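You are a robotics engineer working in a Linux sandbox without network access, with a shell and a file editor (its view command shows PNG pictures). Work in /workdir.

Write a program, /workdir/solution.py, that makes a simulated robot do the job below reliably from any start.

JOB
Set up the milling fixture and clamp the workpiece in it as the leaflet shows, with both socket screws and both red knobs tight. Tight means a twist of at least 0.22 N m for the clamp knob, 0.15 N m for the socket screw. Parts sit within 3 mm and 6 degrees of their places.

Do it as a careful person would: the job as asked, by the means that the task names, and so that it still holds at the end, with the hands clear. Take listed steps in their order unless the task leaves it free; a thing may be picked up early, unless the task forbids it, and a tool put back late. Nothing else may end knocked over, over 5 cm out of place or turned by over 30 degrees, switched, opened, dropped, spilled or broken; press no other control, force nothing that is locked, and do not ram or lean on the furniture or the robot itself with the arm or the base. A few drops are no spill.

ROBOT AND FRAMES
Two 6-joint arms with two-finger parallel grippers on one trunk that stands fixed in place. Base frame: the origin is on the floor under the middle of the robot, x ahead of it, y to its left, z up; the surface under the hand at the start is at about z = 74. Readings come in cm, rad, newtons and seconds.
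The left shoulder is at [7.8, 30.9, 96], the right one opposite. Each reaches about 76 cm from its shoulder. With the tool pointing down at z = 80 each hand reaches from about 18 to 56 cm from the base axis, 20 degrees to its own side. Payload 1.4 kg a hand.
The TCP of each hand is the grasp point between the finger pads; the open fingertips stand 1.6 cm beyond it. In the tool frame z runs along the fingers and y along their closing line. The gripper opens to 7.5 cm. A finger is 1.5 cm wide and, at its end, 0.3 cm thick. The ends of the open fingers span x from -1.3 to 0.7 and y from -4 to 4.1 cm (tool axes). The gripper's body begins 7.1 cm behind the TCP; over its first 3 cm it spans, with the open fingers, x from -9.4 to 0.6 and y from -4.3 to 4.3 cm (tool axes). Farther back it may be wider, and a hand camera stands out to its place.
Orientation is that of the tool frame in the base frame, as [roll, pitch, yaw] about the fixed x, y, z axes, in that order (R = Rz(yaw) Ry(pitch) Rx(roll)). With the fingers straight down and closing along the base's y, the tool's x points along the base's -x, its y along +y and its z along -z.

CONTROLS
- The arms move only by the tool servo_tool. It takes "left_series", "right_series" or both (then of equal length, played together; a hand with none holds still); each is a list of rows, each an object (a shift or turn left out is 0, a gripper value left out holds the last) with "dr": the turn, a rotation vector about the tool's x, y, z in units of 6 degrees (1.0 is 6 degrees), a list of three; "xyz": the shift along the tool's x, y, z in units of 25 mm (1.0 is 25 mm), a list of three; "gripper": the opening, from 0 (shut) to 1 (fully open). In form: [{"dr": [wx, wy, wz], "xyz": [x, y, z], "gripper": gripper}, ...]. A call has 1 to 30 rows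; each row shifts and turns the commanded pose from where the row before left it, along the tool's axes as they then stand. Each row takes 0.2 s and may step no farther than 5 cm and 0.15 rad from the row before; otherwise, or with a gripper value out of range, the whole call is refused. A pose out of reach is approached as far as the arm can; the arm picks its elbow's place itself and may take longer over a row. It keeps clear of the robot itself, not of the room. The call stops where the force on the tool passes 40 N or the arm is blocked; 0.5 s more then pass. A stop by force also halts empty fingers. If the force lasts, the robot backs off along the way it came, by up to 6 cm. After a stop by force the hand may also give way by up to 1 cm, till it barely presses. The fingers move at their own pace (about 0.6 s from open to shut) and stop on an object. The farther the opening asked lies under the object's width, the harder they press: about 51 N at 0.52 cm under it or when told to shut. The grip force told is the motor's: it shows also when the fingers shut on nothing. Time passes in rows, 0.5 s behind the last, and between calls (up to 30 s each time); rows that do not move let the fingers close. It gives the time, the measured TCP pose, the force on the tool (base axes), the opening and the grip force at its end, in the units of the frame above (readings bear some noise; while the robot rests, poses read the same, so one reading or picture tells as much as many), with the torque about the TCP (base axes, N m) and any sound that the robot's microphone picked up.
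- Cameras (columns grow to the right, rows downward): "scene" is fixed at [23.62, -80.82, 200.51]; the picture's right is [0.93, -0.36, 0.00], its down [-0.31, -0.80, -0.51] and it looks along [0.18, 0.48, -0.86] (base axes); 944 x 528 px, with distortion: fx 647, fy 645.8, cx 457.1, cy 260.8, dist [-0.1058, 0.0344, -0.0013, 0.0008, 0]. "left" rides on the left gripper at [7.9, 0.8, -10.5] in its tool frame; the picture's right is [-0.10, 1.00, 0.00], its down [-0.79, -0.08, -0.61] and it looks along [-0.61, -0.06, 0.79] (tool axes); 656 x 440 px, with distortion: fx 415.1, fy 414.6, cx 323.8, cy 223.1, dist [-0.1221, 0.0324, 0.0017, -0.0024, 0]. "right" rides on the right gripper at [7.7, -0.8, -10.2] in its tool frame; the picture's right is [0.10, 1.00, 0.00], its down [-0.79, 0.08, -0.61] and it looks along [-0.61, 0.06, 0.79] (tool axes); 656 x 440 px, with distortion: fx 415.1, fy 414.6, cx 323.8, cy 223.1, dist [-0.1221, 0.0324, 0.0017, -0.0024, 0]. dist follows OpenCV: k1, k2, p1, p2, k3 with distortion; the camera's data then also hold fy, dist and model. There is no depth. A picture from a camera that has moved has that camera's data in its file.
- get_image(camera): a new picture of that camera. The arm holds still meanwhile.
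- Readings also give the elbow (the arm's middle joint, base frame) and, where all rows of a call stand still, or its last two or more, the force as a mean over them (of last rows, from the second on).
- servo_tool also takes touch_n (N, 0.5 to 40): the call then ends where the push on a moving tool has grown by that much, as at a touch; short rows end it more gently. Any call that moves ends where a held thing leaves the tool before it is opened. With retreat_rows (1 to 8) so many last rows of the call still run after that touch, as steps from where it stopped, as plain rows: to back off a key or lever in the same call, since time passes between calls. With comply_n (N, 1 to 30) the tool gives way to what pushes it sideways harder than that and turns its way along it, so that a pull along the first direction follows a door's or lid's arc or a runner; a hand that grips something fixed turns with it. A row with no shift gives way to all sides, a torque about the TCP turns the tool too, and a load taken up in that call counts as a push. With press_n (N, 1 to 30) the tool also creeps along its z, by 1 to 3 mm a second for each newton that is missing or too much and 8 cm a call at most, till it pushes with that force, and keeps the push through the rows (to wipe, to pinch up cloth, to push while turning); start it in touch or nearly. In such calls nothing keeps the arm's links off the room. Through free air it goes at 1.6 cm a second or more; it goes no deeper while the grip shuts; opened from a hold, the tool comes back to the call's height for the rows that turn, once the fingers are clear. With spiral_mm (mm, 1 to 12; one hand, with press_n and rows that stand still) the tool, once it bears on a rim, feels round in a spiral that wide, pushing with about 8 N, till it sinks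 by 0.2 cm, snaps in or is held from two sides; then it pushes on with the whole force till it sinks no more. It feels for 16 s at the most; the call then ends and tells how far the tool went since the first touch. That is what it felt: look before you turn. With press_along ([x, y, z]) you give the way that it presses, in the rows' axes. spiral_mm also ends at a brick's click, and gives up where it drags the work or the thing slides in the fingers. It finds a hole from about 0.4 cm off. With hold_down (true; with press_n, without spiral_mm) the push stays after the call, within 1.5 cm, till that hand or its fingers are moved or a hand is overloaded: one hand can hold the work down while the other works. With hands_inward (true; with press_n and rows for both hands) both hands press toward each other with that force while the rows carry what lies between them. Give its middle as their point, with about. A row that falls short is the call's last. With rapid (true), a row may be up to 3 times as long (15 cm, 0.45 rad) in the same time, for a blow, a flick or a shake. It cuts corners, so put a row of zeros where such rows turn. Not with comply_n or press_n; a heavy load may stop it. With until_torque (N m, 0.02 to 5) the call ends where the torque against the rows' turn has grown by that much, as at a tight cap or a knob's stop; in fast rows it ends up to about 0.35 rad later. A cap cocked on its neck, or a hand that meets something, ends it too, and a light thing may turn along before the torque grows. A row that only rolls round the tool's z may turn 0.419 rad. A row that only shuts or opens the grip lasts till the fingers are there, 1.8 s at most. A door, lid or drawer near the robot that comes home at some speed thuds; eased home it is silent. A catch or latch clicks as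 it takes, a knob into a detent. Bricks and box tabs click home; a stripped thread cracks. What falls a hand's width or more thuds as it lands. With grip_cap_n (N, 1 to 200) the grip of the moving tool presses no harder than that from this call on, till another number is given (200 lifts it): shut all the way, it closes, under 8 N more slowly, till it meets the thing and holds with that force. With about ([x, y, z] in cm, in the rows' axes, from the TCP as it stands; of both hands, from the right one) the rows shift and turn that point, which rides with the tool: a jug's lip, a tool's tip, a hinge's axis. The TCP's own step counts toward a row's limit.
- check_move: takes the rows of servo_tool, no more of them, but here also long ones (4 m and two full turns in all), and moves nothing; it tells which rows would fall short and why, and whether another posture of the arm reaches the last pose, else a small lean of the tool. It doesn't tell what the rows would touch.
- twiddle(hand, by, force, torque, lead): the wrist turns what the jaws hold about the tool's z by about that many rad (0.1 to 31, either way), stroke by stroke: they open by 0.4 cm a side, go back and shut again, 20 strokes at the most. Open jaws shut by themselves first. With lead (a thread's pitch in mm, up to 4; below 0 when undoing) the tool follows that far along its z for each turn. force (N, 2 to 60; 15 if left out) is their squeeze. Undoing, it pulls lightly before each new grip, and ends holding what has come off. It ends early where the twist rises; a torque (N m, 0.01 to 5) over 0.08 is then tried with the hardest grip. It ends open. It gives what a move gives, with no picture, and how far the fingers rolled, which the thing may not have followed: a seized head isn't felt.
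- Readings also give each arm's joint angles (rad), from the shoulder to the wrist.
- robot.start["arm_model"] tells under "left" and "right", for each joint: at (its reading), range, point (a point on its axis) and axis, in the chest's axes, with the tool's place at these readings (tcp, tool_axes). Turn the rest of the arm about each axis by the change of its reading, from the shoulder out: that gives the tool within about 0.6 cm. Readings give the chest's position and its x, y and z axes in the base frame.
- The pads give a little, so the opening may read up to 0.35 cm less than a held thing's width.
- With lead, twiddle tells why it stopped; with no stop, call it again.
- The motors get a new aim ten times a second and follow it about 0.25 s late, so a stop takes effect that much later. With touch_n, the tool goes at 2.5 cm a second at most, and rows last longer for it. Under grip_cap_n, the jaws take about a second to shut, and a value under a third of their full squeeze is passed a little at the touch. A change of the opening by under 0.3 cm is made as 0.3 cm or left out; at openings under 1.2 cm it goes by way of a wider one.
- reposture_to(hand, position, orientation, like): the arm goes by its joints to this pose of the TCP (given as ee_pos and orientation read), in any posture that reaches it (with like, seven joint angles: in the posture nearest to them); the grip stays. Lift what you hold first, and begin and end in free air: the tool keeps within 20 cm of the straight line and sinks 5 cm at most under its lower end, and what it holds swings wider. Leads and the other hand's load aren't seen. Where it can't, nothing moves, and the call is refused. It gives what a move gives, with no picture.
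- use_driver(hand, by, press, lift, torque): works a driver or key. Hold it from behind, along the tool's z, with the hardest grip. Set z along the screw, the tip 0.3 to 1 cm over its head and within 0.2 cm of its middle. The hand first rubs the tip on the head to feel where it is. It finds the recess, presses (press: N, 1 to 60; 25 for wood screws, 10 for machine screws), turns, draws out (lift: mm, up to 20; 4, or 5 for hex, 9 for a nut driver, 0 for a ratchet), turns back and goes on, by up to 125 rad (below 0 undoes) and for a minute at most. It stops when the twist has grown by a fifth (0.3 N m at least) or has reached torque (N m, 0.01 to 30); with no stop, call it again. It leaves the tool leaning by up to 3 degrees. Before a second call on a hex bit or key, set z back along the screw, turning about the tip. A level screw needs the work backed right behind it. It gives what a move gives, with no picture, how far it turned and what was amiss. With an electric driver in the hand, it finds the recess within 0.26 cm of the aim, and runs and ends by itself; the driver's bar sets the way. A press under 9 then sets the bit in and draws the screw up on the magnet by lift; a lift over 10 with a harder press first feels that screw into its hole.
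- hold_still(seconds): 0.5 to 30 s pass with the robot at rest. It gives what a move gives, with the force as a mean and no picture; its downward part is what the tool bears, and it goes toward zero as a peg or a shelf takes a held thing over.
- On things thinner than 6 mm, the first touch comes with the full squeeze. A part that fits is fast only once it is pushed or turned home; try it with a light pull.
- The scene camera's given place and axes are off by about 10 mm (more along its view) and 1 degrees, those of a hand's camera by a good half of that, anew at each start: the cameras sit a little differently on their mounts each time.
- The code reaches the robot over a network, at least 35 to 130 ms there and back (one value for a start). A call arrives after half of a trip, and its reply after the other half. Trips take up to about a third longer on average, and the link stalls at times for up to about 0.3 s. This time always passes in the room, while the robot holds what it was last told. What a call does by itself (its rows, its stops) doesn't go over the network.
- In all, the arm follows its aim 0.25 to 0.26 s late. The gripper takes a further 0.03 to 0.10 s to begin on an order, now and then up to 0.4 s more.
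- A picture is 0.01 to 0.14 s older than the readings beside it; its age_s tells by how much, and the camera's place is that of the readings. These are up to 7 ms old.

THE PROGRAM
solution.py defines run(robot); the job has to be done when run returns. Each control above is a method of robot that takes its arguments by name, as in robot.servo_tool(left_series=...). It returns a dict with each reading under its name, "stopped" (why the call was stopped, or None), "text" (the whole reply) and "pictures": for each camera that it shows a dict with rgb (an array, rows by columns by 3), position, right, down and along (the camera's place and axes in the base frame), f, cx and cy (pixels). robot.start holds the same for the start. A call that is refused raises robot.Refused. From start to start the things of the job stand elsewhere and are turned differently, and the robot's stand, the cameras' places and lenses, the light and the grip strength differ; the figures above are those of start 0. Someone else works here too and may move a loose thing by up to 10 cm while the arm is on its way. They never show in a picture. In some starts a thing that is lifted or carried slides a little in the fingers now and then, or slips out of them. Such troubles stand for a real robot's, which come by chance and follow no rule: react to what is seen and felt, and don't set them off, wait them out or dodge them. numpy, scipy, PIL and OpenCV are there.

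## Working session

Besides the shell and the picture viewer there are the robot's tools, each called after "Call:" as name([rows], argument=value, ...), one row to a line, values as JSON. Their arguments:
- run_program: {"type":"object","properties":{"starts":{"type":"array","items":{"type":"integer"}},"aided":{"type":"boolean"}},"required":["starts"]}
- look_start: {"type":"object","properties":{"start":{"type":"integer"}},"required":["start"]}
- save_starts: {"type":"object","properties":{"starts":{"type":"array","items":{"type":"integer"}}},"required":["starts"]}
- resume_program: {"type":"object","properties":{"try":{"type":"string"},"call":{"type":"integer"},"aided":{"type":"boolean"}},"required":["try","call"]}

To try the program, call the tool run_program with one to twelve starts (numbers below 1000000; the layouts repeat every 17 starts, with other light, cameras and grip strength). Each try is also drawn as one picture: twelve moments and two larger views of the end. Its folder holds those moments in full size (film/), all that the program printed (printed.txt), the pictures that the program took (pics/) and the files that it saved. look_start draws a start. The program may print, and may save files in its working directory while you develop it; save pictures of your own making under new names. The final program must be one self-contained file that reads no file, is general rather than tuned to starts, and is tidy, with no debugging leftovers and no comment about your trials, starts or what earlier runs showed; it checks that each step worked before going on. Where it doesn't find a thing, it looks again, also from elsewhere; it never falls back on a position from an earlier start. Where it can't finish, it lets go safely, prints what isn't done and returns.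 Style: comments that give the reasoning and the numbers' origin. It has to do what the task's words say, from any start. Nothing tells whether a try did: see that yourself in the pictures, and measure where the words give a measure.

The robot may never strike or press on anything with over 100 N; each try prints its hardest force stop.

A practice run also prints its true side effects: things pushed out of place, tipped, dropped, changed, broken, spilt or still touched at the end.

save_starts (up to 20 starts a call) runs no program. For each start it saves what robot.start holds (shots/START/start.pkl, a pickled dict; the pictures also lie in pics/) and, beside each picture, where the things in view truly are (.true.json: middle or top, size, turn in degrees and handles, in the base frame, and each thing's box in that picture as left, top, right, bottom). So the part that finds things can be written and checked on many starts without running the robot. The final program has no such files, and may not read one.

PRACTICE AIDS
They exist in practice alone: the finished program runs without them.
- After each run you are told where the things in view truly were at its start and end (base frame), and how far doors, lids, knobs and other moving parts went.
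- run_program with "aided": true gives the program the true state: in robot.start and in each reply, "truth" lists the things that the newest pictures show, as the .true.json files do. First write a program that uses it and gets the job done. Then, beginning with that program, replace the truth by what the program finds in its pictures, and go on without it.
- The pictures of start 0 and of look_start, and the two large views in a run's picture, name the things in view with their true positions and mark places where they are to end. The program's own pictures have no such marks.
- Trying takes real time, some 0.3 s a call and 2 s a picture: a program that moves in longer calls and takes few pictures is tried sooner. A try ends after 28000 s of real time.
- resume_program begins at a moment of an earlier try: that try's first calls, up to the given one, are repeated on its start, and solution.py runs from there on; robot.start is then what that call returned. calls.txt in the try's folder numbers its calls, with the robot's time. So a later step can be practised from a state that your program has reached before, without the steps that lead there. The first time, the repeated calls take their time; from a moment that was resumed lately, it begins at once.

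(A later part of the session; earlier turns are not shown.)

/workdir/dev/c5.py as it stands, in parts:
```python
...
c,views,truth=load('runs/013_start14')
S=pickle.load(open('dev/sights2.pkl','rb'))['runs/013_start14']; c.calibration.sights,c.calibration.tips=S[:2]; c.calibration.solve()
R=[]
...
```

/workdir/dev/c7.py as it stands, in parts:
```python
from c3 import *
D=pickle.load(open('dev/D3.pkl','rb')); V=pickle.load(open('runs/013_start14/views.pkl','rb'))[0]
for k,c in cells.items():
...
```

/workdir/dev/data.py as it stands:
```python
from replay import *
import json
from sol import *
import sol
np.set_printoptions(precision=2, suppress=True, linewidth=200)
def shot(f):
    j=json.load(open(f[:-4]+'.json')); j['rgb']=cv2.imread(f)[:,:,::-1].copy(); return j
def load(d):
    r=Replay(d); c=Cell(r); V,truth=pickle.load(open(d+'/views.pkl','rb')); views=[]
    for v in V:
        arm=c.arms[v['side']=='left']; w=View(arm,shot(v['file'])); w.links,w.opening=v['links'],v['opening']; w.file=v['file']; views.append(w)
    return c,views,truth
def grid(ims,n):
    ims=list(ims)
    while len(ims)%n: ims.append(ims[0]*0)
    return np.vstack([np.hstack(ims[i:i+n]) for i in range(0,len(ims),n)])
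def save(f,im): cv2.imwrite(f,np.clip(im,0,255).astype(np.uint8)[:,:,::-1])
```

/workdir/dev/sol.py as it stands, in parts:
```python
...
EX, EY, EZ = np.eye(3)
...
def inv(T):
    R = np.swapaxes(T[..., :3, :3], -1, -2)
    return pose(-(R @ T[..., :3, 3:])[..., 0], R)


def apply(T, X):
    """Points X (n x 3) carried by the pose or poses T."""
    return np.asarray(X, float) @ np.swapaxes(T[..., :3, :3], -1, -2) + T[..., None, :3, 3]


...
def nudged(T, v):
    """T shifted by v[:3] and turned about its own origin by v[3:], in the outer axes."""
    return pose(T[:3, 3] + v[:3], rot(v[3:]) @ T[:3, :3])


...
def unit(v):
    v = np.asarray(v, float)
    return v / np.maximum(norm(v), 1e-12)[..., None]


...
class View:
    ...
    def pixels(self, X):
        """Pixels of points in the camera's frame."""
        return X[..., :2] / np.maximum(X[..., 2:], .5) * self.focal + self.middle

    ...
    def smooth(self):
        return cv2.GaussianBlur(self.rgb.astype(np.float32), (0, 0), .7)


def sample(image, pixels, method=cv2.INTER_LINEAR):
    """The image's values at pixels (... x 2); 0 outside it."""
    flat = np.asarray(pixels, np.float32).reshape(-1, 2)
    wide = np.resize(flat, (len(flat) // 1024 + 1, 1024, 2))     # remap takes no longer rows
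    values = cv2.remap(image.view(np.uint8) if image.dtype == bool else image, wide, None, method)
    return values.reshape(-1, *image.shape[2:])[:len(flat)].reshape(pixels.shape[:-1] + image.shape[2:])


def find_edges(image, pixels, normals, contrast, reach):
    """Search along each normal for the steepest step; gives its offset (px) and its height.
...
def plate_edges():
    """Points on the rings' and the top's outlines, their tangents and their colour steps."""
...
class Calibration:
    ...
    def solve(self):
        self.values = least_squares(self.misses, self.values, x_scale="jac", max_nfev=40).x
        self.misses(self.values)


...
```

```bash
cd /workdir && cat > dev/c8.py <<'E'
from data import *
c,views,truth=load('runs/013_start14')
S=pickle.load(open('dev/sights2.pkl','rb'))['runs/013_start14']
X0,T0,P0=plate_edges(); I=np.r_[np.repeat(np.arange(7),24),np.repeat(np.arange(7,11),30)]
for a in c.arms:
    obs=[]
    for L,C,W in S[0][a.side]:
        v=[v for v in views if np.allclose(v.links,L)][0]
        at=v.pixels(apply(inv(C),X0)); n=unit(v.pixels(apply(inv(C),X0+.01*T0))-at)[:,::-1]*[-1,1]
        off,h=find_edges(v.smooth(),at,n,P0,2); ok=(h>5)&(sample(v.free(12),at,cv2.INTER_NEAREST)>0)
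        obs.append((v,C,ok,(at+off[:,None]*n)[ok],n[ok],off[ok]))
    allo=np.concatenate([o[5] for o in obs]); alli=np.concatenate([I[o[2]] for o in obs])
    print(a.side,'mean off',np.array([np.median(allo[alli==i]) for i in range(11)]),'mad',np.array([np.median(abs(allo[alli==i])) for i in range(11)]))
    N=np.cross(T0,EZ)
    def res(g,o,d):
        v,C,ok,U,n,_=o
        X=X0+N*g[5:16][I][:,None]+np.where(I<7,g[4],0)[:,None]*EZ; X[I<7,:2]+=g[16:30].reshape(7,2)[I[I<7]]
        Y=apply(inv(nudged(C,d)),X[ok]); y=Y[:,:2]/Y[:,2:]; y=y*(1+g[0]/100+g[3]/100*(y**2).sum(1)[:,None])
        return ((y*v.focal+v.middle+g[1:3]-U)*n).sum(1)
    for free in (list(range(5,16)),list(range(4,16)),list(range(16)),list(range(30))):
        g=np.zeros(30); D=np.zeros((len(obs),6))
        for it in range(5):
            A=np.diag(np.r_[[.1]*4,[100]*12,[1000]*14][free]).astype(float); b=-A@g[free]; cost=0; st=[]
            for o,d in zip(obs,D):
                r=res(g,o,d); w=1/(1+(r/.3)**2); cost+=np.log1p((r/.3)**2).sum()
                Jd=np.array([(res(g,o,d+1e-5*e)-r)/1e-5 for e in np.eye(6)]).T; Jg=np.array([(res(g+1e-4*e,o,d)-r)/1e-4 for e in np.eye(30)[free]]).T
                H=np.linalg.inv(Jd.T*w@Jd); B=Jd.T*w@Jg; A+=Jg.T*w@Jg-B.T@H@B; b+=-Jg.T@(w*r)+B.T@H@(Jd.T@(w*r)); st.append((H,B,Jd.T@(w*r)))
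            dg=np.linalg.solve(A,b); g[free]+=dg
            for d,(H,B,e) in zip(D,st): d-=H@(e+B@dg)
        print('  ',round(cost),g[:5],g[5:16],g[16:]*10 if len(free)>20 else '','turn',1000*D[:,3:].mean(0))
E
python3 dev/c8.py
```

```text
right mean off [ 0.28  0.2   0.14  0.11 -0.27 -0.27  0.32  0.01 -0.1  -0.01  0.22] mad [0.31 0.25 0.22 0.23 0.3  0.3  0.32 0.21 0.15 0.2  0.32]
   5549 [0. 0. 0. 0. 0.] [ 0.02  0.01  0.01  0.   -0.02 -0.02  0.02  0.01 -0.01  0.01  0.03]  turn [-0.33  0.03 -0.05]
   4736 [0.   0.   0.   0.   0.07] [ 0.02  0.01  0.01  0.01 -0.02 -0.02  0.02  0.01  0.05  0.05 -0.01]  turn [ 0.25 -0.21  0.17]
   4726 [ 0.05 -0.56 -0.23  0.01  0.07] [ 0.02  0.01  0.01  0.01 -0.02 -0.02  0.02  0.01  0.05  0.04 -0.01]  turn [ 0.09 -0.13 -0.55]
   4711 [ 0.15 -0.43 -0.13  0.01  0.07] [ 0.02  0.01  0.01  0.01 -0.02 -0.02  0.02  0.01  0.04  0.04 -0.01] [ 0.04 -0.   -0.02  0.   -0.01 -0.03  0.02 -0.02  0.03  0.   -0.01 -0.   -0.1   0.02] turn [ 0.43  0.51 -0.37]
left mean off [ 0.21  0.47  0.17  0.18 -0.31 -0.31  0.46 -0.03 -0.09  0.14  0.14] mad [0.31 0.48 0.27 0.27 0.34 0.36 0.47 0.19 0.14 0.21 0.32]
   5597 [0. 0. 0. 0. 0.] [ 0.01  0.03  0.01  0.01 -0.02 -0.03  0.04 -0.01 -0.    0.05  0.03]  turn [1.16 0.65 0.82]
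   4944 [0.   0.   0.   0.   0.06] [ 0.01  0.03  0.01  0.01 -0.02 -0.02  0.04  0.08  0.06  0.03  0.  ]  turn [ 0.52 -0.06  0.45]
   4874 [-0.24 -1.38 -1.16 -0.17  0.06] [ 0.01  0.03  0.01  0.01 -0.02 -0.02  0.04  0.09  0.06  0.03  0.  ]  turn [ 1.54  1.27 -1.06]
   4857 [-0.25 -1.38 -1.11 -0.22  0.06] [ 0.01  0.03  0.01  0.01 -0.02 -0.02  0.04  0.08  0.05  0.02 -0.  ] [ 0.01 -0.06 -0.07  0.02 -0.01  0.    0.01  0.07  0.05 -0.    0.04  0.01 -0.08  0.02] turn [ 1.12  1.43 -1.38]
```

```bash
cd /workdir && ls dev dev/src && wc -l dev/src/* && cat dev/build.sh
```

```text
dev:
D.pkl
D2.pkl
D3.pkl
an1.py
an2.py
ba.py
build.sh
c1.py
c2.py
c3.py
c4.py
c5.py
c6.py
c7.py
c8.py
data.py
e1.py
e2.py
e3.py
getviews.py
kid.py
kid2.py
kid3.py
kid4.py
lib0.py
lib1.py
mock.py
pl.py
pose.py
rec.py
replay.py
sights.pkl
sights2.pkl
sol.py
src
tip.py
tips.pkl
u.py

dev/src:
00_head.py
10_chain.py
20_arm.py
30_view.py
40_shapes.py
50_calib.py
70_plan.py
75_cell.py
   96 dev/src/00_head.py
   96 dev/src/10_chain.py
  179 dev/src/20_arm.py
  105 dev/src/30_view.py
  132 dev/src/40_shapes.py
  145 dev/src/50_calib.py
   76 dev/src/70_plan.py
  155 dev/src/75_cell.py
  984 total
#!/bin/bash
cd /workdir; cat dev/src/*.py "$@" > solution.py; cat dev/src/*.py > dev/sol.py; python3 -m py_compile solution.py
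```

```bash
cd /workdir && cat dev/src/00_head.py dev/src/10_chain.py dev/src/20_arm.py
```

```text
"""Set up the milling fixture and clamp the workpiece, in the leaflet's order."""
import itertools

import cv2
import numpy as np
from scipy.optimize import least_squares
from scipy.spatial.transform import Rotation

cv2.setNumThreads(1)
EX, EY, EZ = np.eye(3)
DOWN = np.diag([-1., 1., -1.])      # fingers down, closing along y, camera toward the robot
rad = np.radians


class Trouble(Exception):
    """A step didn't work; the message says which."""


# --------------------------------------------------------------------------- poses
# A pose is a 4 x 4 matrix; most helpers also take stacks of them.

def turn(axis, angle):
    """Rotation matrices about coordinate axis 0, 1 or 2."""
    angle = np.asarray(angle, float)
    i, j = (axis + 1) % 3, (axis + 2) % 3
    R = np.zeros(angle.shape + (3, 3))
    R[..., axis, axis] = 1
    R[..., i, i] = R[..., j, j] = np.cos(angle)
    R[..., j, i] = np.sin(angle)
    R[..., i, j] = -np.sin(angle)
    return R


def rot(vector):
    return Rotation.from_rotvec(vector).as_matrix()


def rotvec(R):
    return Rotation.from_matrix(R).as_rotvec()


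def pose(p=(0, 0, 0), R=np.eye(3)):
    p, R = np.asarray(p, float), np.asarray(R, float)
    T = np.zeros(np.broadcast_shapes(p.shape[:-1], R.shape[:-2]) + (4, 4))
    T[..., :3, :3], T[..., :3, 3], T[..., 3, 3] = R, p, 1
    return T


def inv(T):
    R = np.swapaxes(T[..., :3, :3], -1, -2)
    return pose(-(R @ T[..., :3, 3:])[..., 0], R)


def apply(T, X):
    """Points X (n x 3) carried by the pose or poses T."""
    return np.asarray(X, float) @ np.swapaxes(T[..., :3, :3], -1, -2) + T[..., None, :3, 3]


def shifted(T, d):
    return pose(T[..., :3, 3] + d, T[..., :3, :3])


def nudged(T, v):
    """T shifted by v[:3] and turned about its own origin by v[3:], in the outer axes."""
    return pose(T[:3, 3] + v[:3], rot(v[3:]) @ T[:3, :3])


def gap(A, B):
    """The nudge that takes B to A."""
    turned = A[..., :3, :3] @ np.swapaxes(B[..., :3, :3], -1, -2)
    return np.concatenate([A[..., :3, 3] - B[..., :3, 3], rotvec(turned)], -1)


def about(point, R):
    """The motion that turns by R about a point."""
    return pose(point - R @ point, R)


def norm(v):
    return np.linalg.norm(v, axis=-1)


def unit(v):
    v = np.asarray(v, float)
    return v / np.maximum(norm(v), 1e-12)[..., None]


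def wrap(angle, period=2 * np.pi):
    return (angle + period / 2) % period - period / 2


def attitude(heading, tilt, roll=0.):
    """Tool axes: fingers down, rolled, then tipped forward along a heading (rad)."""
    return turn(2, heading) @ turn(1, -np.asarray(tilt)) @ turn(2, roll) @ DOWN


# --------------------------------------------------------------------------- arm geometry

class Chain:
    """Closed-form kinematics of one arm, with lengths taken from robot.start["arm_model"].

    The angles used here are the same for both arms: heading, three pitches in the arm's
    plane, a swing out of that plane and the roll. The last two axes meet in one point.
    """

    def __init__(self, model, chest):
        real = [i for i, a in enumerate(model["axis"]) if norm(np.array(a)) > .5]
        point = np.array(model["point"])[real] + chest
        axis = unit(np.array(model["axis"])[real])
        tool = pose(model["tcp"] + chest, rot(rotvec(np.array(model["tool_axes"]).T)))
        self.base = np.r_[point[0, :2], point[1, 2]]
        wrist = point[4] + axis[4] * ((point[5] - point[4]) @ axis[4])
        self.lengths = norm(np.diff([self.base, *point[1:4], wrist], axis=0))
        self.wrist = apply(inv(tool), [wrist])[0]
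        now = self.angles(tool)
        sign = np.sign((self.axes(now)[1] * axis).sum(1))
        ends = now[:, None] + sign[:, None] * (np.array(model["range"])[real]
                                               - np.array(model["at"])[real, None])
        self.low, self.high = ends.min(1), ends.max(1)
        self.low[2] = .12       # the elbow stays bent: stretched, a pose no longer fixes its angle

    def joints(self, q):
        """Shoulder, elbow, wrist-pitch and wrist points for the angles q (... x 6)."""
        lean = np.cumsum(q[..., 1:4], -1)
        zero = np.zeros(q.shape[:-1] + (1,))
        out = self.lengths[0] + np.concatenate([zero, np.cumsum(self.lengths[1:] * np.sin(lean), -1)], -1)
        up = np.concatenate([zero, np.cumsum(self.lengths[1:] * np.cos(lean), -1)], -1)
        return self.base + np.stack([out * np.cos(q[..., :1]), out * np.sin(q[..., :1]), up], -1)

    def tool(self, q):
        R = (turn(2, q[..., 0]) @ turn(1, q[..., 1:4].sum(-1) - np.pi)
             @ turn(0, q[..., 4]) @ turn(2, q[..., 5]) @ DOWN)
        return pose(self.joints(q)[..., 3, :] - R @ self.wrist, R)

    def angles(self, T):
        """The elbow-up angles for tool poses T; the elbow is 0 where they lie too far."""
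        offset, upper, fore, last = self.lengths
        w = apply(T, [self.wrist])[..., 0, :] - self.base
        heading = np.arctan2(w[..., 1], w[..., 0])
        M = turn(2, -heading) @ T[..., :3, :3] @ DOWN
        pitch = np.arctan2(M[..., 0, 2], M[..., 2, 2])
        out = norm(w[..., :2]) - offset + last * np.sin(pitch)
        up = w[..., 2] + last * np.cos(pitch)
        elbow = np.arccos(np.clip((out ** 2 + up ** 2 - upper ** 2 - fore ** 2) / (2 * upper * fore), -1, 1))
        shoulder = np.arctan2(out, up) - np.arctan2(fore * np.sin(elbow), upper + fore * np.cos(elbow))
        return np.stack([heading, shoulder, elbow, pitch + np.pi - shoulder - elbow,
                         np.arcsin(np.clip(-M[..., 1, 2], -1, 1)),
                         np.arctan2(M[..., 1, 0], M[..., 1, 1])], -1)

    def raised(self, q, rise):
        """The angles with the hand `rise` cm higher; drawn in or tipped where they must be."""
        _, upper, fore, _ = self.lengths
        out = upper * np.sin(q[..., 1]) + fore * np.sin(q[..., 1] + q[..., 2])
        up = upper * np.cos(q[..., 1]) + fore * np.cos(q[..., 1] + q[..., 2]) + rise
        bend = np.clip((out ** 2 + up ** 2 - upper ** 2 - fore ** 2) / (2 * upper * fore), -.9, 1)
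        elbow = np.maximum(np.arccos(bend), np.minimum(q[..., 2], .3))
        along, across = upper + fore * np.cos(elbow), fore * np.sin(elbow)
        shoulder = np.arccos(np.clip(up / np.hypot(along, across), -1, 1)) - np.arctan2(across, along)
        pitch = np.clip(q[..., 1:4].sum(-1) - shoulder - elbow, np.minimum(q[..., 3], self.low[3] + .1),
                        np.maximum(q[..., 3], self.high[3] - .1))
        q = np.array(np.broadcast_to(q, elbow.shape + (6,)))
        q[..., 1:4] = np.stack([shoulder, elbow, pitch], -1)
        return q

    def slack(self, q):
        """How far the joint nearest to its end still is from it (rad)."""
        return np.minimum(q - self.low, self.high - q).min(-1)

    def axes(self, q):
        """A point on each joint's axis, and its direction."""
        P = self.joints(q)
        plane = turn(2, q[0]) @ turn(1, q[1:4].sum() - np.pi)
        return (np.array([self.base, P[0], P[1], P[2], P[3], P[3]]),
                np.array([EZ, plane[:, 1], plane[:, 1], plane[:, 1], plane[:, 0],
                          (plane @ turn(0, q[4]))[:, 2]]))

    def jacobian(self, q, point):
        """Speed of a point of the hand (cm) and its turning, for each joint's speed."""
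        at, along = self.axes(q)
        return np.vstack([np.cross(along, point - at).T, along.T])

    def levers(self, q):
        """How far the arm's weight hangs out beyond each pitch joint (m); it loads the gears."""
        lean = np.cumsum(q[..., 1:4], -1)
        reach = self.lengths[1:] * np.sin(lean) / 100
        hand = reach[..., 2] * (1 + 1.3 * np.cos(q[..., 4]))
        zero = 0 * hand
        return np.stack([zero, 1.4 * reach[..., 0] + reach[..., 1] + .6 * hand,
                         reach[..., 1] + .6 * hand, .6 * hand,
                         .06 * np.sin(q[..., 4]) * np.cos(lean[..., 2]), zero], -1)


# --------------------------------------------------------------------------- moving an arm
# All poses are in the plate's frame: origin on its top, midway between the two studs.

TABLE = -2.                 # the plate's top lies 2 cm over the table
FULL_OPENING = 7.5
# Friction keeps a joint behind its command (rad), the more the farther the arm hangs out.
DRAG = np.array([6.5, 9, 4, 20, 18, 15]) * 1e-3
DRAG_PER_LEVER = np.array([0, 47, 50, 40, 0, 0]) * 1e-3
SAG_PER_LEVER = np.array([0, 13, 0, 0, 0, 0]) * 1e-3
PLAY = np.array([3, 1.35, .3, .2, 2, .9]) * 1e-3        # gear play between motor and link
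RUN_UP = np.array([14, 18, 22, 25, 25, 25]) * 1e-3      # longer than one stick-slip jump


class Arm:
    """One arm: what it was told, what it reads, and where its hand truly is.

    Joint angles are true ones, unless they are called readings or aims.
    """

    def __init__(self, robot, side):
        start = robot.start
        self.robot, self.side = robot, side
        self.chain = Chain(start["arm_model"][side], np.array(start["chest position"]))
        self.out = np.sign(self.chain.base[1])          # +1 on the left, -1 on the right
        # The calibration refines these four; the task gives the table's height as 74 cm.
        self.stand = pose([0, 0, TABLE - 74])
        self.zero, self.flex = np.zeros(6), np.zeros(6)
        self.note(start)
        self.given_eye = self.eye = inv(self.chain.tool(self.reading)) @ camera_pose(start["pictures"][side])
        self.aim = self.goal = self.reading
        self.way = np.zeros(6)                          # the direction each joint last went
        self.extra_drag = np.zeros(6)
        self.in_step = False                            # whether the robot's command is known
        self.held = None

    def note(self, reply):
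        get = lambda name: reply[f"{self.side}_{name}"]
        R = Rotation.from_euler("xyz", get("orientation")).as_matrix()
        self.reading = self.chain.angles(pose(get("ee_pos"), R))
        self.opening, self.squeeze = get("opening"), get("grasp_force")
        self.force, self.torque = np.array(get("ft_force")), np.array(get("wrist_torque"))
        self.posture = get("joint angles")

    def links(self):
        """The readings less the gear play: a link stays behind the motor that pushes it."""
        return self.reading - PLAY * np.sign(self.aim - self.reading)

    def true(self, links):
        return links + self.zero + self.flex * self.chain.levers(links)

    @property
    def q(self):
        return self.true(self.links())

    @property
    def goal(self):
        """Where the last motion was meant to end; kept as readings, to outlast a calibration."""
        return self.true(self.goal_links)

    @goal.setter
    def goal(self, q):
        self.goal_links = q - self.zero - self.flex * self.chain.levers(q - self.zero)

    def tool(self, q=None):
        return self.stand @ self.chain.tool(self.q if q is None else q)

    def angles(self, T):
        return self.chain.angles(inv(self.stand) @ T)

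    def slack(self, q):
        return self.chain.slack(q - self.zero)

    def command(self, q, way):
        """The aim that brings the joints to q when they arrive in the directions `way`."""
        lever = self.chain.levers(q - self.zero)
        drag = DRAG + DRAG_PER_LEVER * abs(lever) + self.extra_drag + PLAY
        return q - self.zero - (self.flex + SAG_PER_LEVER) * lever + way * drag

    def send(self, aims, pace=4.5, opening=None, **options):
        """Run the aims as servo rows of `pace` cm at most; tells whether a stop ended them."""
        path = [self.aim]
        for aim in np.clip(aims, self.chain.low + .005, self.chain.high - .005):
            for count in itertools.count(1):
                steps = np.linspace(path[-1], aim, count + 1)
                T = self.chain.tool(steps)
                step = gap(T[1:], T[:-1])
                if norm(step[:, :3]).max() < pace and norm(step[:, 3:]).max() < .14:
                    break
            path += list(steps[1:])
        T = self.chain.tool(np.array(path))
        rows = [{"xyz": (d[:3, 3] / 2.5).tolist(), "dr": (rotvec(d[:3, :3]) / rad(6)).tolist()}
                for d in inv(T[:-1]) @ T[1:]]
        if opening is not None:
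            rows[0]["gripper"] = float(np.clip(opening / FULL_OPENING, 0, 1))
        for first in range(0, len(rows), 30):
            reply = self.robot.servo_tool(**{self.side + "_series": rows[first:first + 30]}, **options)
            self.note(reply)
            if reply["stopped"] or "commanded pose" in reply["text"]:
                # The robot has put its command about where the tool is.
                self.aim, self.in_step = self.reading, False
                self.goal, self.way = self.q, np.zeros(6)
                return True
        self.aim = path[-1]
        return False

    def resync(self):
        """In free air, make the robot's command equal to the one tracked here."""
        if not self.in_step:
            T = self.chain.tool(self.aim)
            try:
                self.note(self.robot.reposture_to(
                    hand=self.side, position=T[:3, 3].tolist(), like=self.posture,
                    orientation=Rotation.from_matrix(T[:3, :3]).as_euler("xyz").tolist()))
                self.in_step = True
            except self.robot.Refused:
                pass

    def follow(self, path, trim=0, **options):
        """Go through joint angles, each aim ahead of its joint by that joint's friction."""
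        aims = []
        for q in path:
            way = np.where(abs(q - self.goal) > 1e-3, np.sign(q - self.goal), self.way)
            if (way != self.way).any():
                aims.append(self.command(self.goal, way) + trim)
            aims.append(self.command(q, way) + trim)
            self.goal, self.way = q, way
        return self.send(aims, **options)

    def line(self, T, step=1.):
        """Joint angles along the straight way from the present goal to the pose T."""
        start = self.tool(self.goal)
        whole = gap(T, start)
        count = int(max(norm(whole[:3]) / step, norm(whole[3:]) / .1)) + 1
        return self.angles(np.array([nudged(start, whole * k / count) for k in range(1, count + 1)]))

    def settle(self, T, onward=-EZ, point=None, within=.05, tries=6):
        """Bring a point of the hand to rest, to `within` cm, where the pose T has it.

        A joint that comes in slowly from one side stops nearly the same each time, so the
        approach is repeated with the miss taken off. Each joint comes from the side that
        the next motion, `onward`, continues. Returns the trim for that motion.
        """
        q = self.angles(T)
        onward = self.angles(shifted(T, onward)) - q
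        way = np.where(abs(onward) > 2e-3, np.sign(onward), np.where(self.way, self.way, 1))
        point = T[:3, 3] if point is None else point
        lever = self.chain.jacobian(q, apply(inv(self.stand), [point])[0])[:3]
        trim = np.zeros(6)
        for attempt in range(tries):
            back = q - way * RUN_UP
            aims = [self.command(back, -way)] * 2
            aims += [self.command(x, way) for x in np.linspace(back, q, 6)[[0, 1, 2, 3, 4, 5, 5]]]
            self.goal, self.way = q, way
            if self.send(np.array(aims) + trim):
                raise Trouble("the hand met something on its way")
            miss = q - self.q
            if attempt == 0:
                self.extra_drag = self.extra_drag + .15 * np.clip(miss * way, -.01, .01)
            if norm(lever @ miss * [1, 1, .5]) < within * (1 + .15 * attempt):
                break
            trim = trim + np.clip(miss, -.03, .03) * (.8 if attempt == 0 else .5)
        return trim

    def grip(self, opening, force=200):
        """Move the fingers to an opening (cm), pressing with `force` N at most."""
        reply = self.robot.servo_tool(
            **{self.side + "_series": [{"gripper": float(np.clip(opening / FULL_OPENING, 0, 1))}]},
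            grip_cap_n=force)
        self.note(reply)
        return self.opening

    def look(self):
        """A picture, once the soft joints have come to rest: it is older than its readings."""
        self.note(self.robot.hold_still(seconds=.9))
        shot = self.robot.get_image(camera=self.side)["pictures"][self.side]
        self.reading = self.chain.angles(camera_pose(shot) @ inv(self.given_eye))
        return View(self, shot)
```

```bash
cd /workdir && cat dev/src/30_view.py dev/src/40_shapes.py dev/src/50_calib.py
```

```text
# --------------------------------------------------------------------------- pictures

def camera_pose(shot):
    axes = np.array([shot["right"], shot["down"], shot["along"]], float).T
    return pose(shot["position"], rot(rotvec(axes)))


class View:
    """A hand camera's picture, freed of distortion, with the arm's state at that time."""

    BORDER = np.array([36, 24])     # room for the corners, which the undistortion draws out

    def __init__(self, arm, shot):
        self.arm, self.links, self.opening = arm, arm.links(), arm.opening
        self.focal = np.array([shot["f"], shot["fy"]])
        self.middle = np.array([shot["cx"], shot["cy"]]) + self.BORDER
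        self.size = np.array(shot["rgb"].shape[1::-1]) + 2 * self.BORDER
        lens = lambda c: np.array([[shot["f"], 0, c[0]], [0, shot["fy"], c[1]], [0, 0, 1]])
        maps = cv2.initUndistortRectifyMap(lens(self.middle - self.BORDER), np.array(shot["dist"], float),
                                           None, lens(self.middle), tuple(self.size), cv2.CV_32FC1)
        rgb = np.ascontiguousarray(shot["rgb"], np.uint8)
        self.rgb = cv2.remap(rgb, *maps, cv2.INTER_CUBIC, borderMode=cv2.BORDER_REPLICATE)
        self.inside = cv2.remap(np.ones(rgb.shape[:2], np.uint8), *maps, cv2.INTER_NEAREST) > 0

    @property
    def tool(self):
        return self.arm.tool(self.arm.true(self.links))

    @property
    def camera(self):
        return self.tool @ self.arm.eye

    def pixels(self, X):
        """Pixels of points in the camera's frame."""
        return X[..., :2] / np.maximum(X[..., 2:], .5) * self.focal + self.middle

    def project(self, X):
        return self.pixels(apply(inv(self.camera), X))

    def rays(self, pixels):
        """Directions in the camera's frame."""
        flat = (np.asarray(pixels, float) - self.middle) / self.focal
        return np.concatenate([flat, np.ones(flat.shape[:-1] + (1,))], -1)

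    def on_level(self, pixels, z):
        """Where the pixels' rays meet the height z."""
        C = self.camera
        d = self.rays(pixels) @ C[:3, :3].T
        return C[:3, 3] + d * ((z - C[2, 3]) / np.minimum(d[..., 2:], -1e-3))

    def paint(self, mask, clouds, grow=0):
        """Fill the outlines of convex point clouds, given in the camera's frame."""
        for X in clouds:
            if X[:, 2].max() > 1:
                hull = cv2.convexHull(np.round(self.pixels(X) * 8).astype(np.int32))
                cv2.fillConvexPoly(mask, hull, 1, shift=3)
                if grow:
                    cv2.polylines(mask, [hull], True, 1, 2 * grow + 1, shift=3)
        return mask

    def blank(self):
        return np.zeros(self.size[::-1], np.uint8)

    def free(self, grow=5):
        """The pixels that the hand itself doesn't cover."""
        clouds = [apply(inv(self.arm.eye), X) for X in hand_outline(self.opening)]
        return self.inside & (self.paint(self.blank(), clouds, grow) == 0)

    def smooth(self):
        return cv2.GaussianBlur(self.rgb.astype(np.float32), (0, 0), .7)


def sample(image, pixels, method=cv2.INTER_LINEAR):
    """The image's values at pixels (... x 2); 0 outside it."""
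    flat = np.asarray(pixels, np.float32).reshape(-1, 2)
    wide = np.resize(flat, (len(flat) // 1024 + 1, 1024, 2))     # remap takes no longer rows
    values = cv2.remap(image.view(np.uint8) if image.dtype == bool else image, wide, None, method)
    return values.reshape(-1, *image.shape[2:])[:len(flat)].reshape(pixels.shape[:-1] + image.shape[2:])


def find_edges(image, pixels, normals, contrast, reach):
    """Search along each normal for the steepest step; gives its offset (px) and its height.

    `contrast` weighs the channels of a step outward; where it is zero any step counts.
    """
    offsets = np.arange(-reach - 1, reach + 1.01, .5)
    along = normals[:, None, ::-1] * [1, -1]
    across = pixels[:, None] + offsets[:, None] * normals[:, None]
    profile = sum(sample(image, across + k * along) for k in (-1, 0, 1)) / 3
    slope = profile[:, 2:] - profile[:, :-2]
    step = np.where(contrast.any(1)[:, None], (slope * contrast[:, None]).sum(2), norm(slope))
    row, best = np.arange(len(step)), step[:, 1:-1].argmax(1) + 1
    a, b, c = step[row, best - 1], step[row, best], step[row, best + 1]
    offset = offsets[best + 1] + .5 * np.clip(.5 * (a - c) / np.minimum(a - 2 * b + c, -1e-6), -1, 1)
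    return offset, np.where((b >= a) & (b >= c), b, 0)


def edge_rows(view, camera, X, normals, pivot):
    """How far points move along their picture normals (px) for a nudge about the pivot."""
    Y = apply(inv(camera), X)
    flat = normals * view.focal / Y[:, 2:]
    g = np.c_[flat, -(flat * Y[:, :2]).sum(1) / Y[:, 2]] @ camera[:3, :3].T
    return np.c_[g, np.cross(X - pivot, g)]


# --------------------------------------------------------------------------- shapes
# All sizes (cm) were measured on the things themselves. The plate, in its own frame:

POST_HOLES = np.array([[0, 10.8], [0, -10.8]])          # blue rings
PIN_HOLES = np.array([[1.5, 3.8], [-1.5, -3.8]])        # yellow rings
BUTTON_HOLES = np.array([[-1.5, 3.8], [1.5, -3.8]])     # black rings
BALL_HOLES = np.array([[6.6, -5.8]])                    # white ring
TAPPED_HOLES = np.array([[6.6, 6.4], [6.6, 2.8]])
STUDS = np.array([[0, 7.8], [0, -7.8]])
HOLES = np.vstack([POST_HOLES, PIN_HOLES, BUTTON_HOLES, BALL_HOLES, TAPPED_HOLES])
PLATE_X, PLATE_Y, RING_RADIUS = (-4.99, 8.95), (-12.96, 12.96), .86
STUD_TOP = 6.5

# A finger, in the tool frame, is a plate: straight on the camera's side, slanting on the other.
FINGER = np.array([[1.6, -.7, .3],          # z, its edge away from the camera, thickness
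                   [-1, -3.2, .6],
                   [-5, -7.3, 1.9],
                   [-7.1, -9.4, 1.9]])
FINGER_EDGE = .7
FINGERTIPS = np.array([[.62, -3.9, 1.48], [.62, 3.9, 1.48]])    # the open fingers' corners


def level(xy, z=0.):
    xy = np.asarray(xy, float)
    return np.concatenate([xy, np.full(xy.shape[:-1] + (1,), z)], -1)


def circle(count):
    angle = np.arange(count) * 2 * np.pi / count
    return np.c_[np.cos(angle), np.sin(angle), 0 * angle]


def corners(x, y, z):
    return np.array(list(itertools.product(x, y, z)), float)


def hand_outline(opening):
    """Convex point clouds that cover what the hand camera sees of the hand."""
    clouds = [corners((-9.4, 1.3), (-6, 6), (-5.9, -9))]
    for side in (-1, 1):
        rings = [corners((back, FINGER_EDGE), side * (opening / 2 + np.array([0, thick])), [z])
                 for z, back, thick in FINGER]
        clouds += [np.vstack(pair) for pair in zip(rings, rings[1:])]
    return clouds


def hand_balls(opening, shut=None):
    """Balls (x, y, z, radius) that fill the hand, its fingers anywhere from `shut` to `opening`.

    Those far from the fingertips are 0.6 cm too large: small turns move them more.
    """
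    balls = []
    inner = opening if shut is None else shut
    for z in (1.45, 1, .5, 0, -.6, -1.3, -2.1, -3, -4, -5.2, -6.4):
        back, thick = (np.interp(-z, -FINGER[:, 0], FINGER[:, k]) for k in (1, 2))
        r = thick / 2
        for x in np.linspace(back + r, FINGER_EDGE - r, int((FINGER_EDGE - back) / (.45 + 1.2 * r)) + 2):
            for y in np.linspace(inner, opening, int((opening - inner) / (1.2 + 2 * r) + .9) + 1) / 2 + r:
                balls += [[x, y, z, r], [x, -y, z, r]]
    balls += [[*p, 2.1] for p in corners(np.linspace(-7.9, -.8, 4), np.linspace(-4, 4, 5), [-8.6])]
    balls += [[-4.4, 0, z, 4.6] for z in (-13, -16.6)]                      # motor and wrist
    balls += [[*p, 1.5] for p in corners((8, 9.2), (-.9, .9), (-10.8, -12))]    # camera
    balls += [[x, 0, -12.5, 2] for x in (1.5, 4, 6.5)]                      # its stalk
    return np.array(balls)


class Piece:
    """A convex piece of a thing: a block, or a body turned about an upright axis."""

    def __init__(self, colour, points, turned=False):
        self.colour, self.points, self.turned = colour, np.asarray(points, float), turned
        low, high = self.points.min(0), self.points.max(0)
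        self.middle, self.half = (low + high) / 2, (high - low) / 2

    def distance(self, X):
        """Distance of points from the box or cylinder round the piece; below 0 inside."""
        d = abs(X - self.middle)
        if self.turned:
            d = np.stack([np.hypot(d[..., 0], d[..., 1]), d[..., 2]], -1) - self.half[1:]
        else:
            d = d - self.half
        return norm(np.maximum(d, 0)) + np.minimum(d.max(-1), 0)


def turned(colour, *profile, at=(0, 0)):
    """A piece from its (radius, height) pairs."""
    return Piece(colour, np.vstack([r * circle(28) + [*at, z] for r, z in profile]), True)


def block(colour, x, y, z):
    return Piece(colour, corners(x, y, z))


class Shape:
    """A kind of thing, the right way up, with the origin in the middle of its underside."""

    def __init__(self, name, pieces, holes=()):
        self.name, self.pieces, self.holes = name, pieces, holes
        self.points = np.vstack([piece.points for piece in pieces])
        self.middle = (self.points.min(0) + self.points.max(0)) / 2
        self.radius = norm(self.points - self.middle).max()
        self.height = self.points[:, 2].max()
        # Some points all over its outside, for the clearance when it is carried.
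        skin = np.vstack([np.linspace(piece.points, np.roll(piece.points, k, 0), 4).reshape(-1, 3)
                          for piece in pieces for k in (1, 2, 4)])
        self.skin = skin[np.unique(np.round(skin / .7), axis=0, return_index=True)[1]]


class Thing:
    def __init__(self, shape, T):
        self.shape, self.T = shape, T

    @property
    def middle(self):
        return apply(self.T, [self.shape.middle])[0]

    def distance(self, X):
        X = apply(inv(self.T), X)
        return np.min([piece.distance(X) for piece in self.shape.pieces], axis=0)


PLATE = Shape("plate", [block("plate", PLATE_X, PLATE_Y, (TABLE, 0)),
                        block("plate", PLATE_X, (-15, 15), (TABLE, TABLE + .6))]
              + [turned("steel", (.4, 0), (.4, STUD_TOP), at=stud) for stud in STUDS])
TRUNK = Shape("trunk", [block("black", (-15, 14), (-44, 44), (0, 91)),      # in the base frame
                        block("black", (-15, 6), (-7, 7), (0, 170))])
HAND = Shape("hand", [block("black", (-9.4, 1), (-6, 6), (-21, 1.6)), block("black", (0, 10), (-2, 2), (-14, -10))])
# Until it has been looked at, all up to 14 cm over the table or over 62 cm ahead counts as taken.
UNSEEN = Shape("unseen", [block("black", (18, 120), (-120, 120), (0, 88)),
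                          block("black", (62, 120), (-120, 120), (0, 170))])


# --------------------------------------------------------------------------- calibration

def plate_edges():
    """Points on the rings' and the top's outlines, their tangents and their colour steps."""
    ring = circle(24)
    steps = [[.6, .2, -.8]] * 2 + [[-.6, -.3, .75]] * 2 + [[.58] * 3] * 2 + [[-.58] * 3]
    edges = [np.c_[level(hole) + RING_RADIUS * ring, np.cross(EZ, ring), np.tile(step, (24, 1))]
             for hole, step in zip(HOLES, steps)]
    top = corners(PLATE_X, PLATE_Y, [0])[[0, 2, 3, 1, 0]]
    for a, b in zip(top, top[1:]):
        edges.append(np.c_[a + np.linspace(.03, .97, 30)[:, None] * (b - a),
                           np.tile(np.r_[unit(b - a), 0, 0, 0], (30, 1))])
    return np.hsplit(np.vstack(edges), 3)


def dark_spots(view):
    value = cv2.GaussianBlur(view.rgb.max(2), (0, 0), .8).astype(np.float32) + 6
    around = cv2.morphologyEx(value, cv2.MORPH_CLOSE, np.ones((35, 35), np.uint8))
    _, _, stats, middles = cv2.connectedComponentsWithStats(((value < .55 * around) & view.free(10)).view(np.uint8))
    area = stats[:, 4]
    return middles[(area > 12) & (area < 1200) & (area > .45 * stats[:, 2] * stats[:, 3])]


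def match_holes(view):
    """A rough camera pose from the pattern of the plate's holes, or None.

    The arm's readings may be 6 degrees off, so the pattern is allowed to be shifted freely,
    turned somewhat and scaled by a quarter.
    """
    spots = dark_spots(view)
    if len(spots) < 5:
        return None
    seen, holes = view.on_level(spots, 0)[:, :2] @ [1, 1j], HOLES @ [1, 1j]
    best = 0, None
    for a, b in itertools.combinations(holes, 2):
        factor = (seen[None] - seen[:, None]) / (b - a)
        first, second = np.nonzero((abs(abs(factor) - 1.02) < .22) & (abs(np.angle(factor)) < .5))
        if abs(b - a) > 6 and len(first):
            guess = seen[first, None] + factor[first, second, None] * (holes - a)
            apart = abs(guess[..., None] - seen)
            score = np.exp(-(apart.min(2) / .6) ** 2).sum(1)
            best = max(best, (score.max(), apart[score.argmax()]), key=lambda x: x[0])
    if best[0] < 3.8:
        return None
    near, which = best[1].min(1) < 1, best[1].argmin(1)
    camera = shifted(view.camera, level([(s := (holes - seen[which])[near].mean()).real, s.imag]))
    for reach in (10, 5):
        if near.sum() < 5:
            return None
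        miss = lambda v: np.r_[(view.pixels(apply(inv(nudged(camera, v)), level(HOLES[near])))
                                - spots[which[near]]).ravel(), v[:3] * .2, v[3:] * 5]
        camera = nudged(camera, least_squares(miss, np.zeros(6), loss="soft_l1").x)
        apart = norm(view.pixels(apply(inv(camera), level(HOLES)))[:, None] - spots)
        near, which = apart.min(1) < reach, apart.argmin(1)
    return camera


def fit_plate(view, camera, free, reaches):
    """Refine a camera pose on the plate's edges.

    Gives the pose, its information matrix, and the number and the share of edges that agree.
    """
    X, tangent, contrast = plate_edges()
    image, start = view.smooth(), camera
    shown = sample(free, view.pixels(apply(inv(camera), X)), cv2.INTER_NEAREST) > 0
    X, tangent, contrast = X[shown], tangent[shown], contrast[shown]
    if len(X) < 30:
        return camera, np.zeros((6, 6)), 0, 0
    prior = np.diag([1., 1, 1, 400, 400, 400]) * 64 / reaches[0] ** 3
    for reach in reaches:
        at = view.pixels(apply(inv(camera), X))
        normals = unit(view.pixels(apply(inv(camera), X + .01 * tangent)) - at)[:, ::-1] * [-1, 1]
        offset, height = find_edges(image, at, normals, contrast, reach)
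        weight = (height > 4) / (1 + (offset * 4 / reach) ** 2)
        J = -edge_rows(view, camera, X, normals, camera[:3, 3])
        information = J.T * weight @ J
        camera = nudged(camera, np.linalg.solve(information + prior,
                                                J.T @ (weight * offset) + prior @ gap(start, camera)))
    good = ((abs(offset) < .6) & (height > 4)).sum()
    return camera, information, good, good / len(X)


def fingertip_pixels(views):
    """The open fingers' corners in the picture; they are what is dark in nearly all views."""
    grey = np.percentile([view.smooth().mean(2) for view in views], 75, axis=0)
    tips = []
    for u, v in np.round(views[0].pixels(apply(inv(views[0].arm.eye), FINGERTIPS))).astype(int):
        left, top = u - 65, v - 70
        window = grey[top:top + 150, left:left + 130]
        middle = (np.median(window[:15]) + np.percentile(window[-30:], 20)) / 2
        _, labels, stats, _ = cv2.connectedComponentsWithStats((window < middle).view(np.uint8))
        finger = 1 + stats[1:, 4].argmax()
        row = top + stats[finger, 1]
        column = left + int(round(np.nonzero(labels[row - top + 1] == finger)[0].mean()))
        light = np.median(grey[row - 8:row - 3, column - 8:column + 9])
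        dark = np.percentile(grey[row + 4:row + 10, column - 2:column + 3], 30)
        cover = np.clip((light - grey[row - 4:row + 8, column - 10:column + 11]) / (light - dark), 0, 1)
        rows = np.arange(row - 4, row + 8)
        edge = np.interp(.5, np.maximum.accumulate(cover[:, 9:12].mean(1)), rows)
        mass = np.clip(cover - .2, 1e-6, .6)
        tips.append([column + np.interp(edge + 3, rows, mass @ np.arange(-10, 11) / mass.sum(1)), edge])
    return views[0].rays(tips)[:, :2]


class Calibration:
    """Works out the robot's true geometry from pictures of the plate and of the fingertips.

    For each arm: the joints' zeros, their flex under weight, and the camera's seat. For
    both: where the robot stands. The priors are the sizes of error that the task states.
    """

    ARM_PRIOR = np.r_[[.035] * 6, 1e-5, .006, .006, .015, .015, 1e-5, [.6] * 3, [.012] * 3]
    STAND_PRIOR = np.array([100, 100, 1, .002, .002, .3])
    NOISE = np.diag([.025] * 3 + [.0008] * 3) ** 2      # what the model leaves unexplained

    def __init__(self, arms):
        self.arms = arms
        self.nominal = [(arm.stand, arm.eye) for arm in arms]
        self.sights = {arm.side: [] for arm in arms}
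        self.tips = {}
        self.values = np.zeros(6 + 18 * len(arms))

    def add(self, view, camera, information):
        spread = np.linalg.inv(information + 1e-3 * np.eye(6)) * .5 + self.NOISE
        self.sights[view.arm.side].append((view.links, camera, np.linalg.cholesky(np.linalg.inv(spread)).T))

    def misses(self, values):
        misses = [values]
        for arm, (stand, eye), own in zip(self.arms, self.nominal, values[6:].reshape(-1, 18) * self.ARM_PRIOR):
            arm.stand = nudged(stand, values[:6] * self.STAND_PRIOR)
            arm.zero, arm.flex, arm.eye = own[:6], own[6:12], nudged(eye, own[12:])
            if self.sights[arm.side]:
                links, cameras, weights = map(np.array, zip(*self.sights[arm.side]))
                miss = (weights @ gap(arm.tool(arm.true(links)) @ arm.eye, cameras)[..., None])[..., 0]
                misses.append((miss / (1 + (norm(miss)[:, None] / 8) ** 2) ** .35).ravel())
            if arm.side in self.tips:
                X = apply(inv(arm.eye), FINGERTIPS)
                misses.append((X[:, :2] / X[:, 2:] - self.tips[arm.side]).ravel() / .0015)
        return np.concatenate(misses)

    def solve(self):
        self.values = least_squares(self.misses, self.values, x_scale="jac", max_nfev=40).x
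        self.misses(self.values)
```

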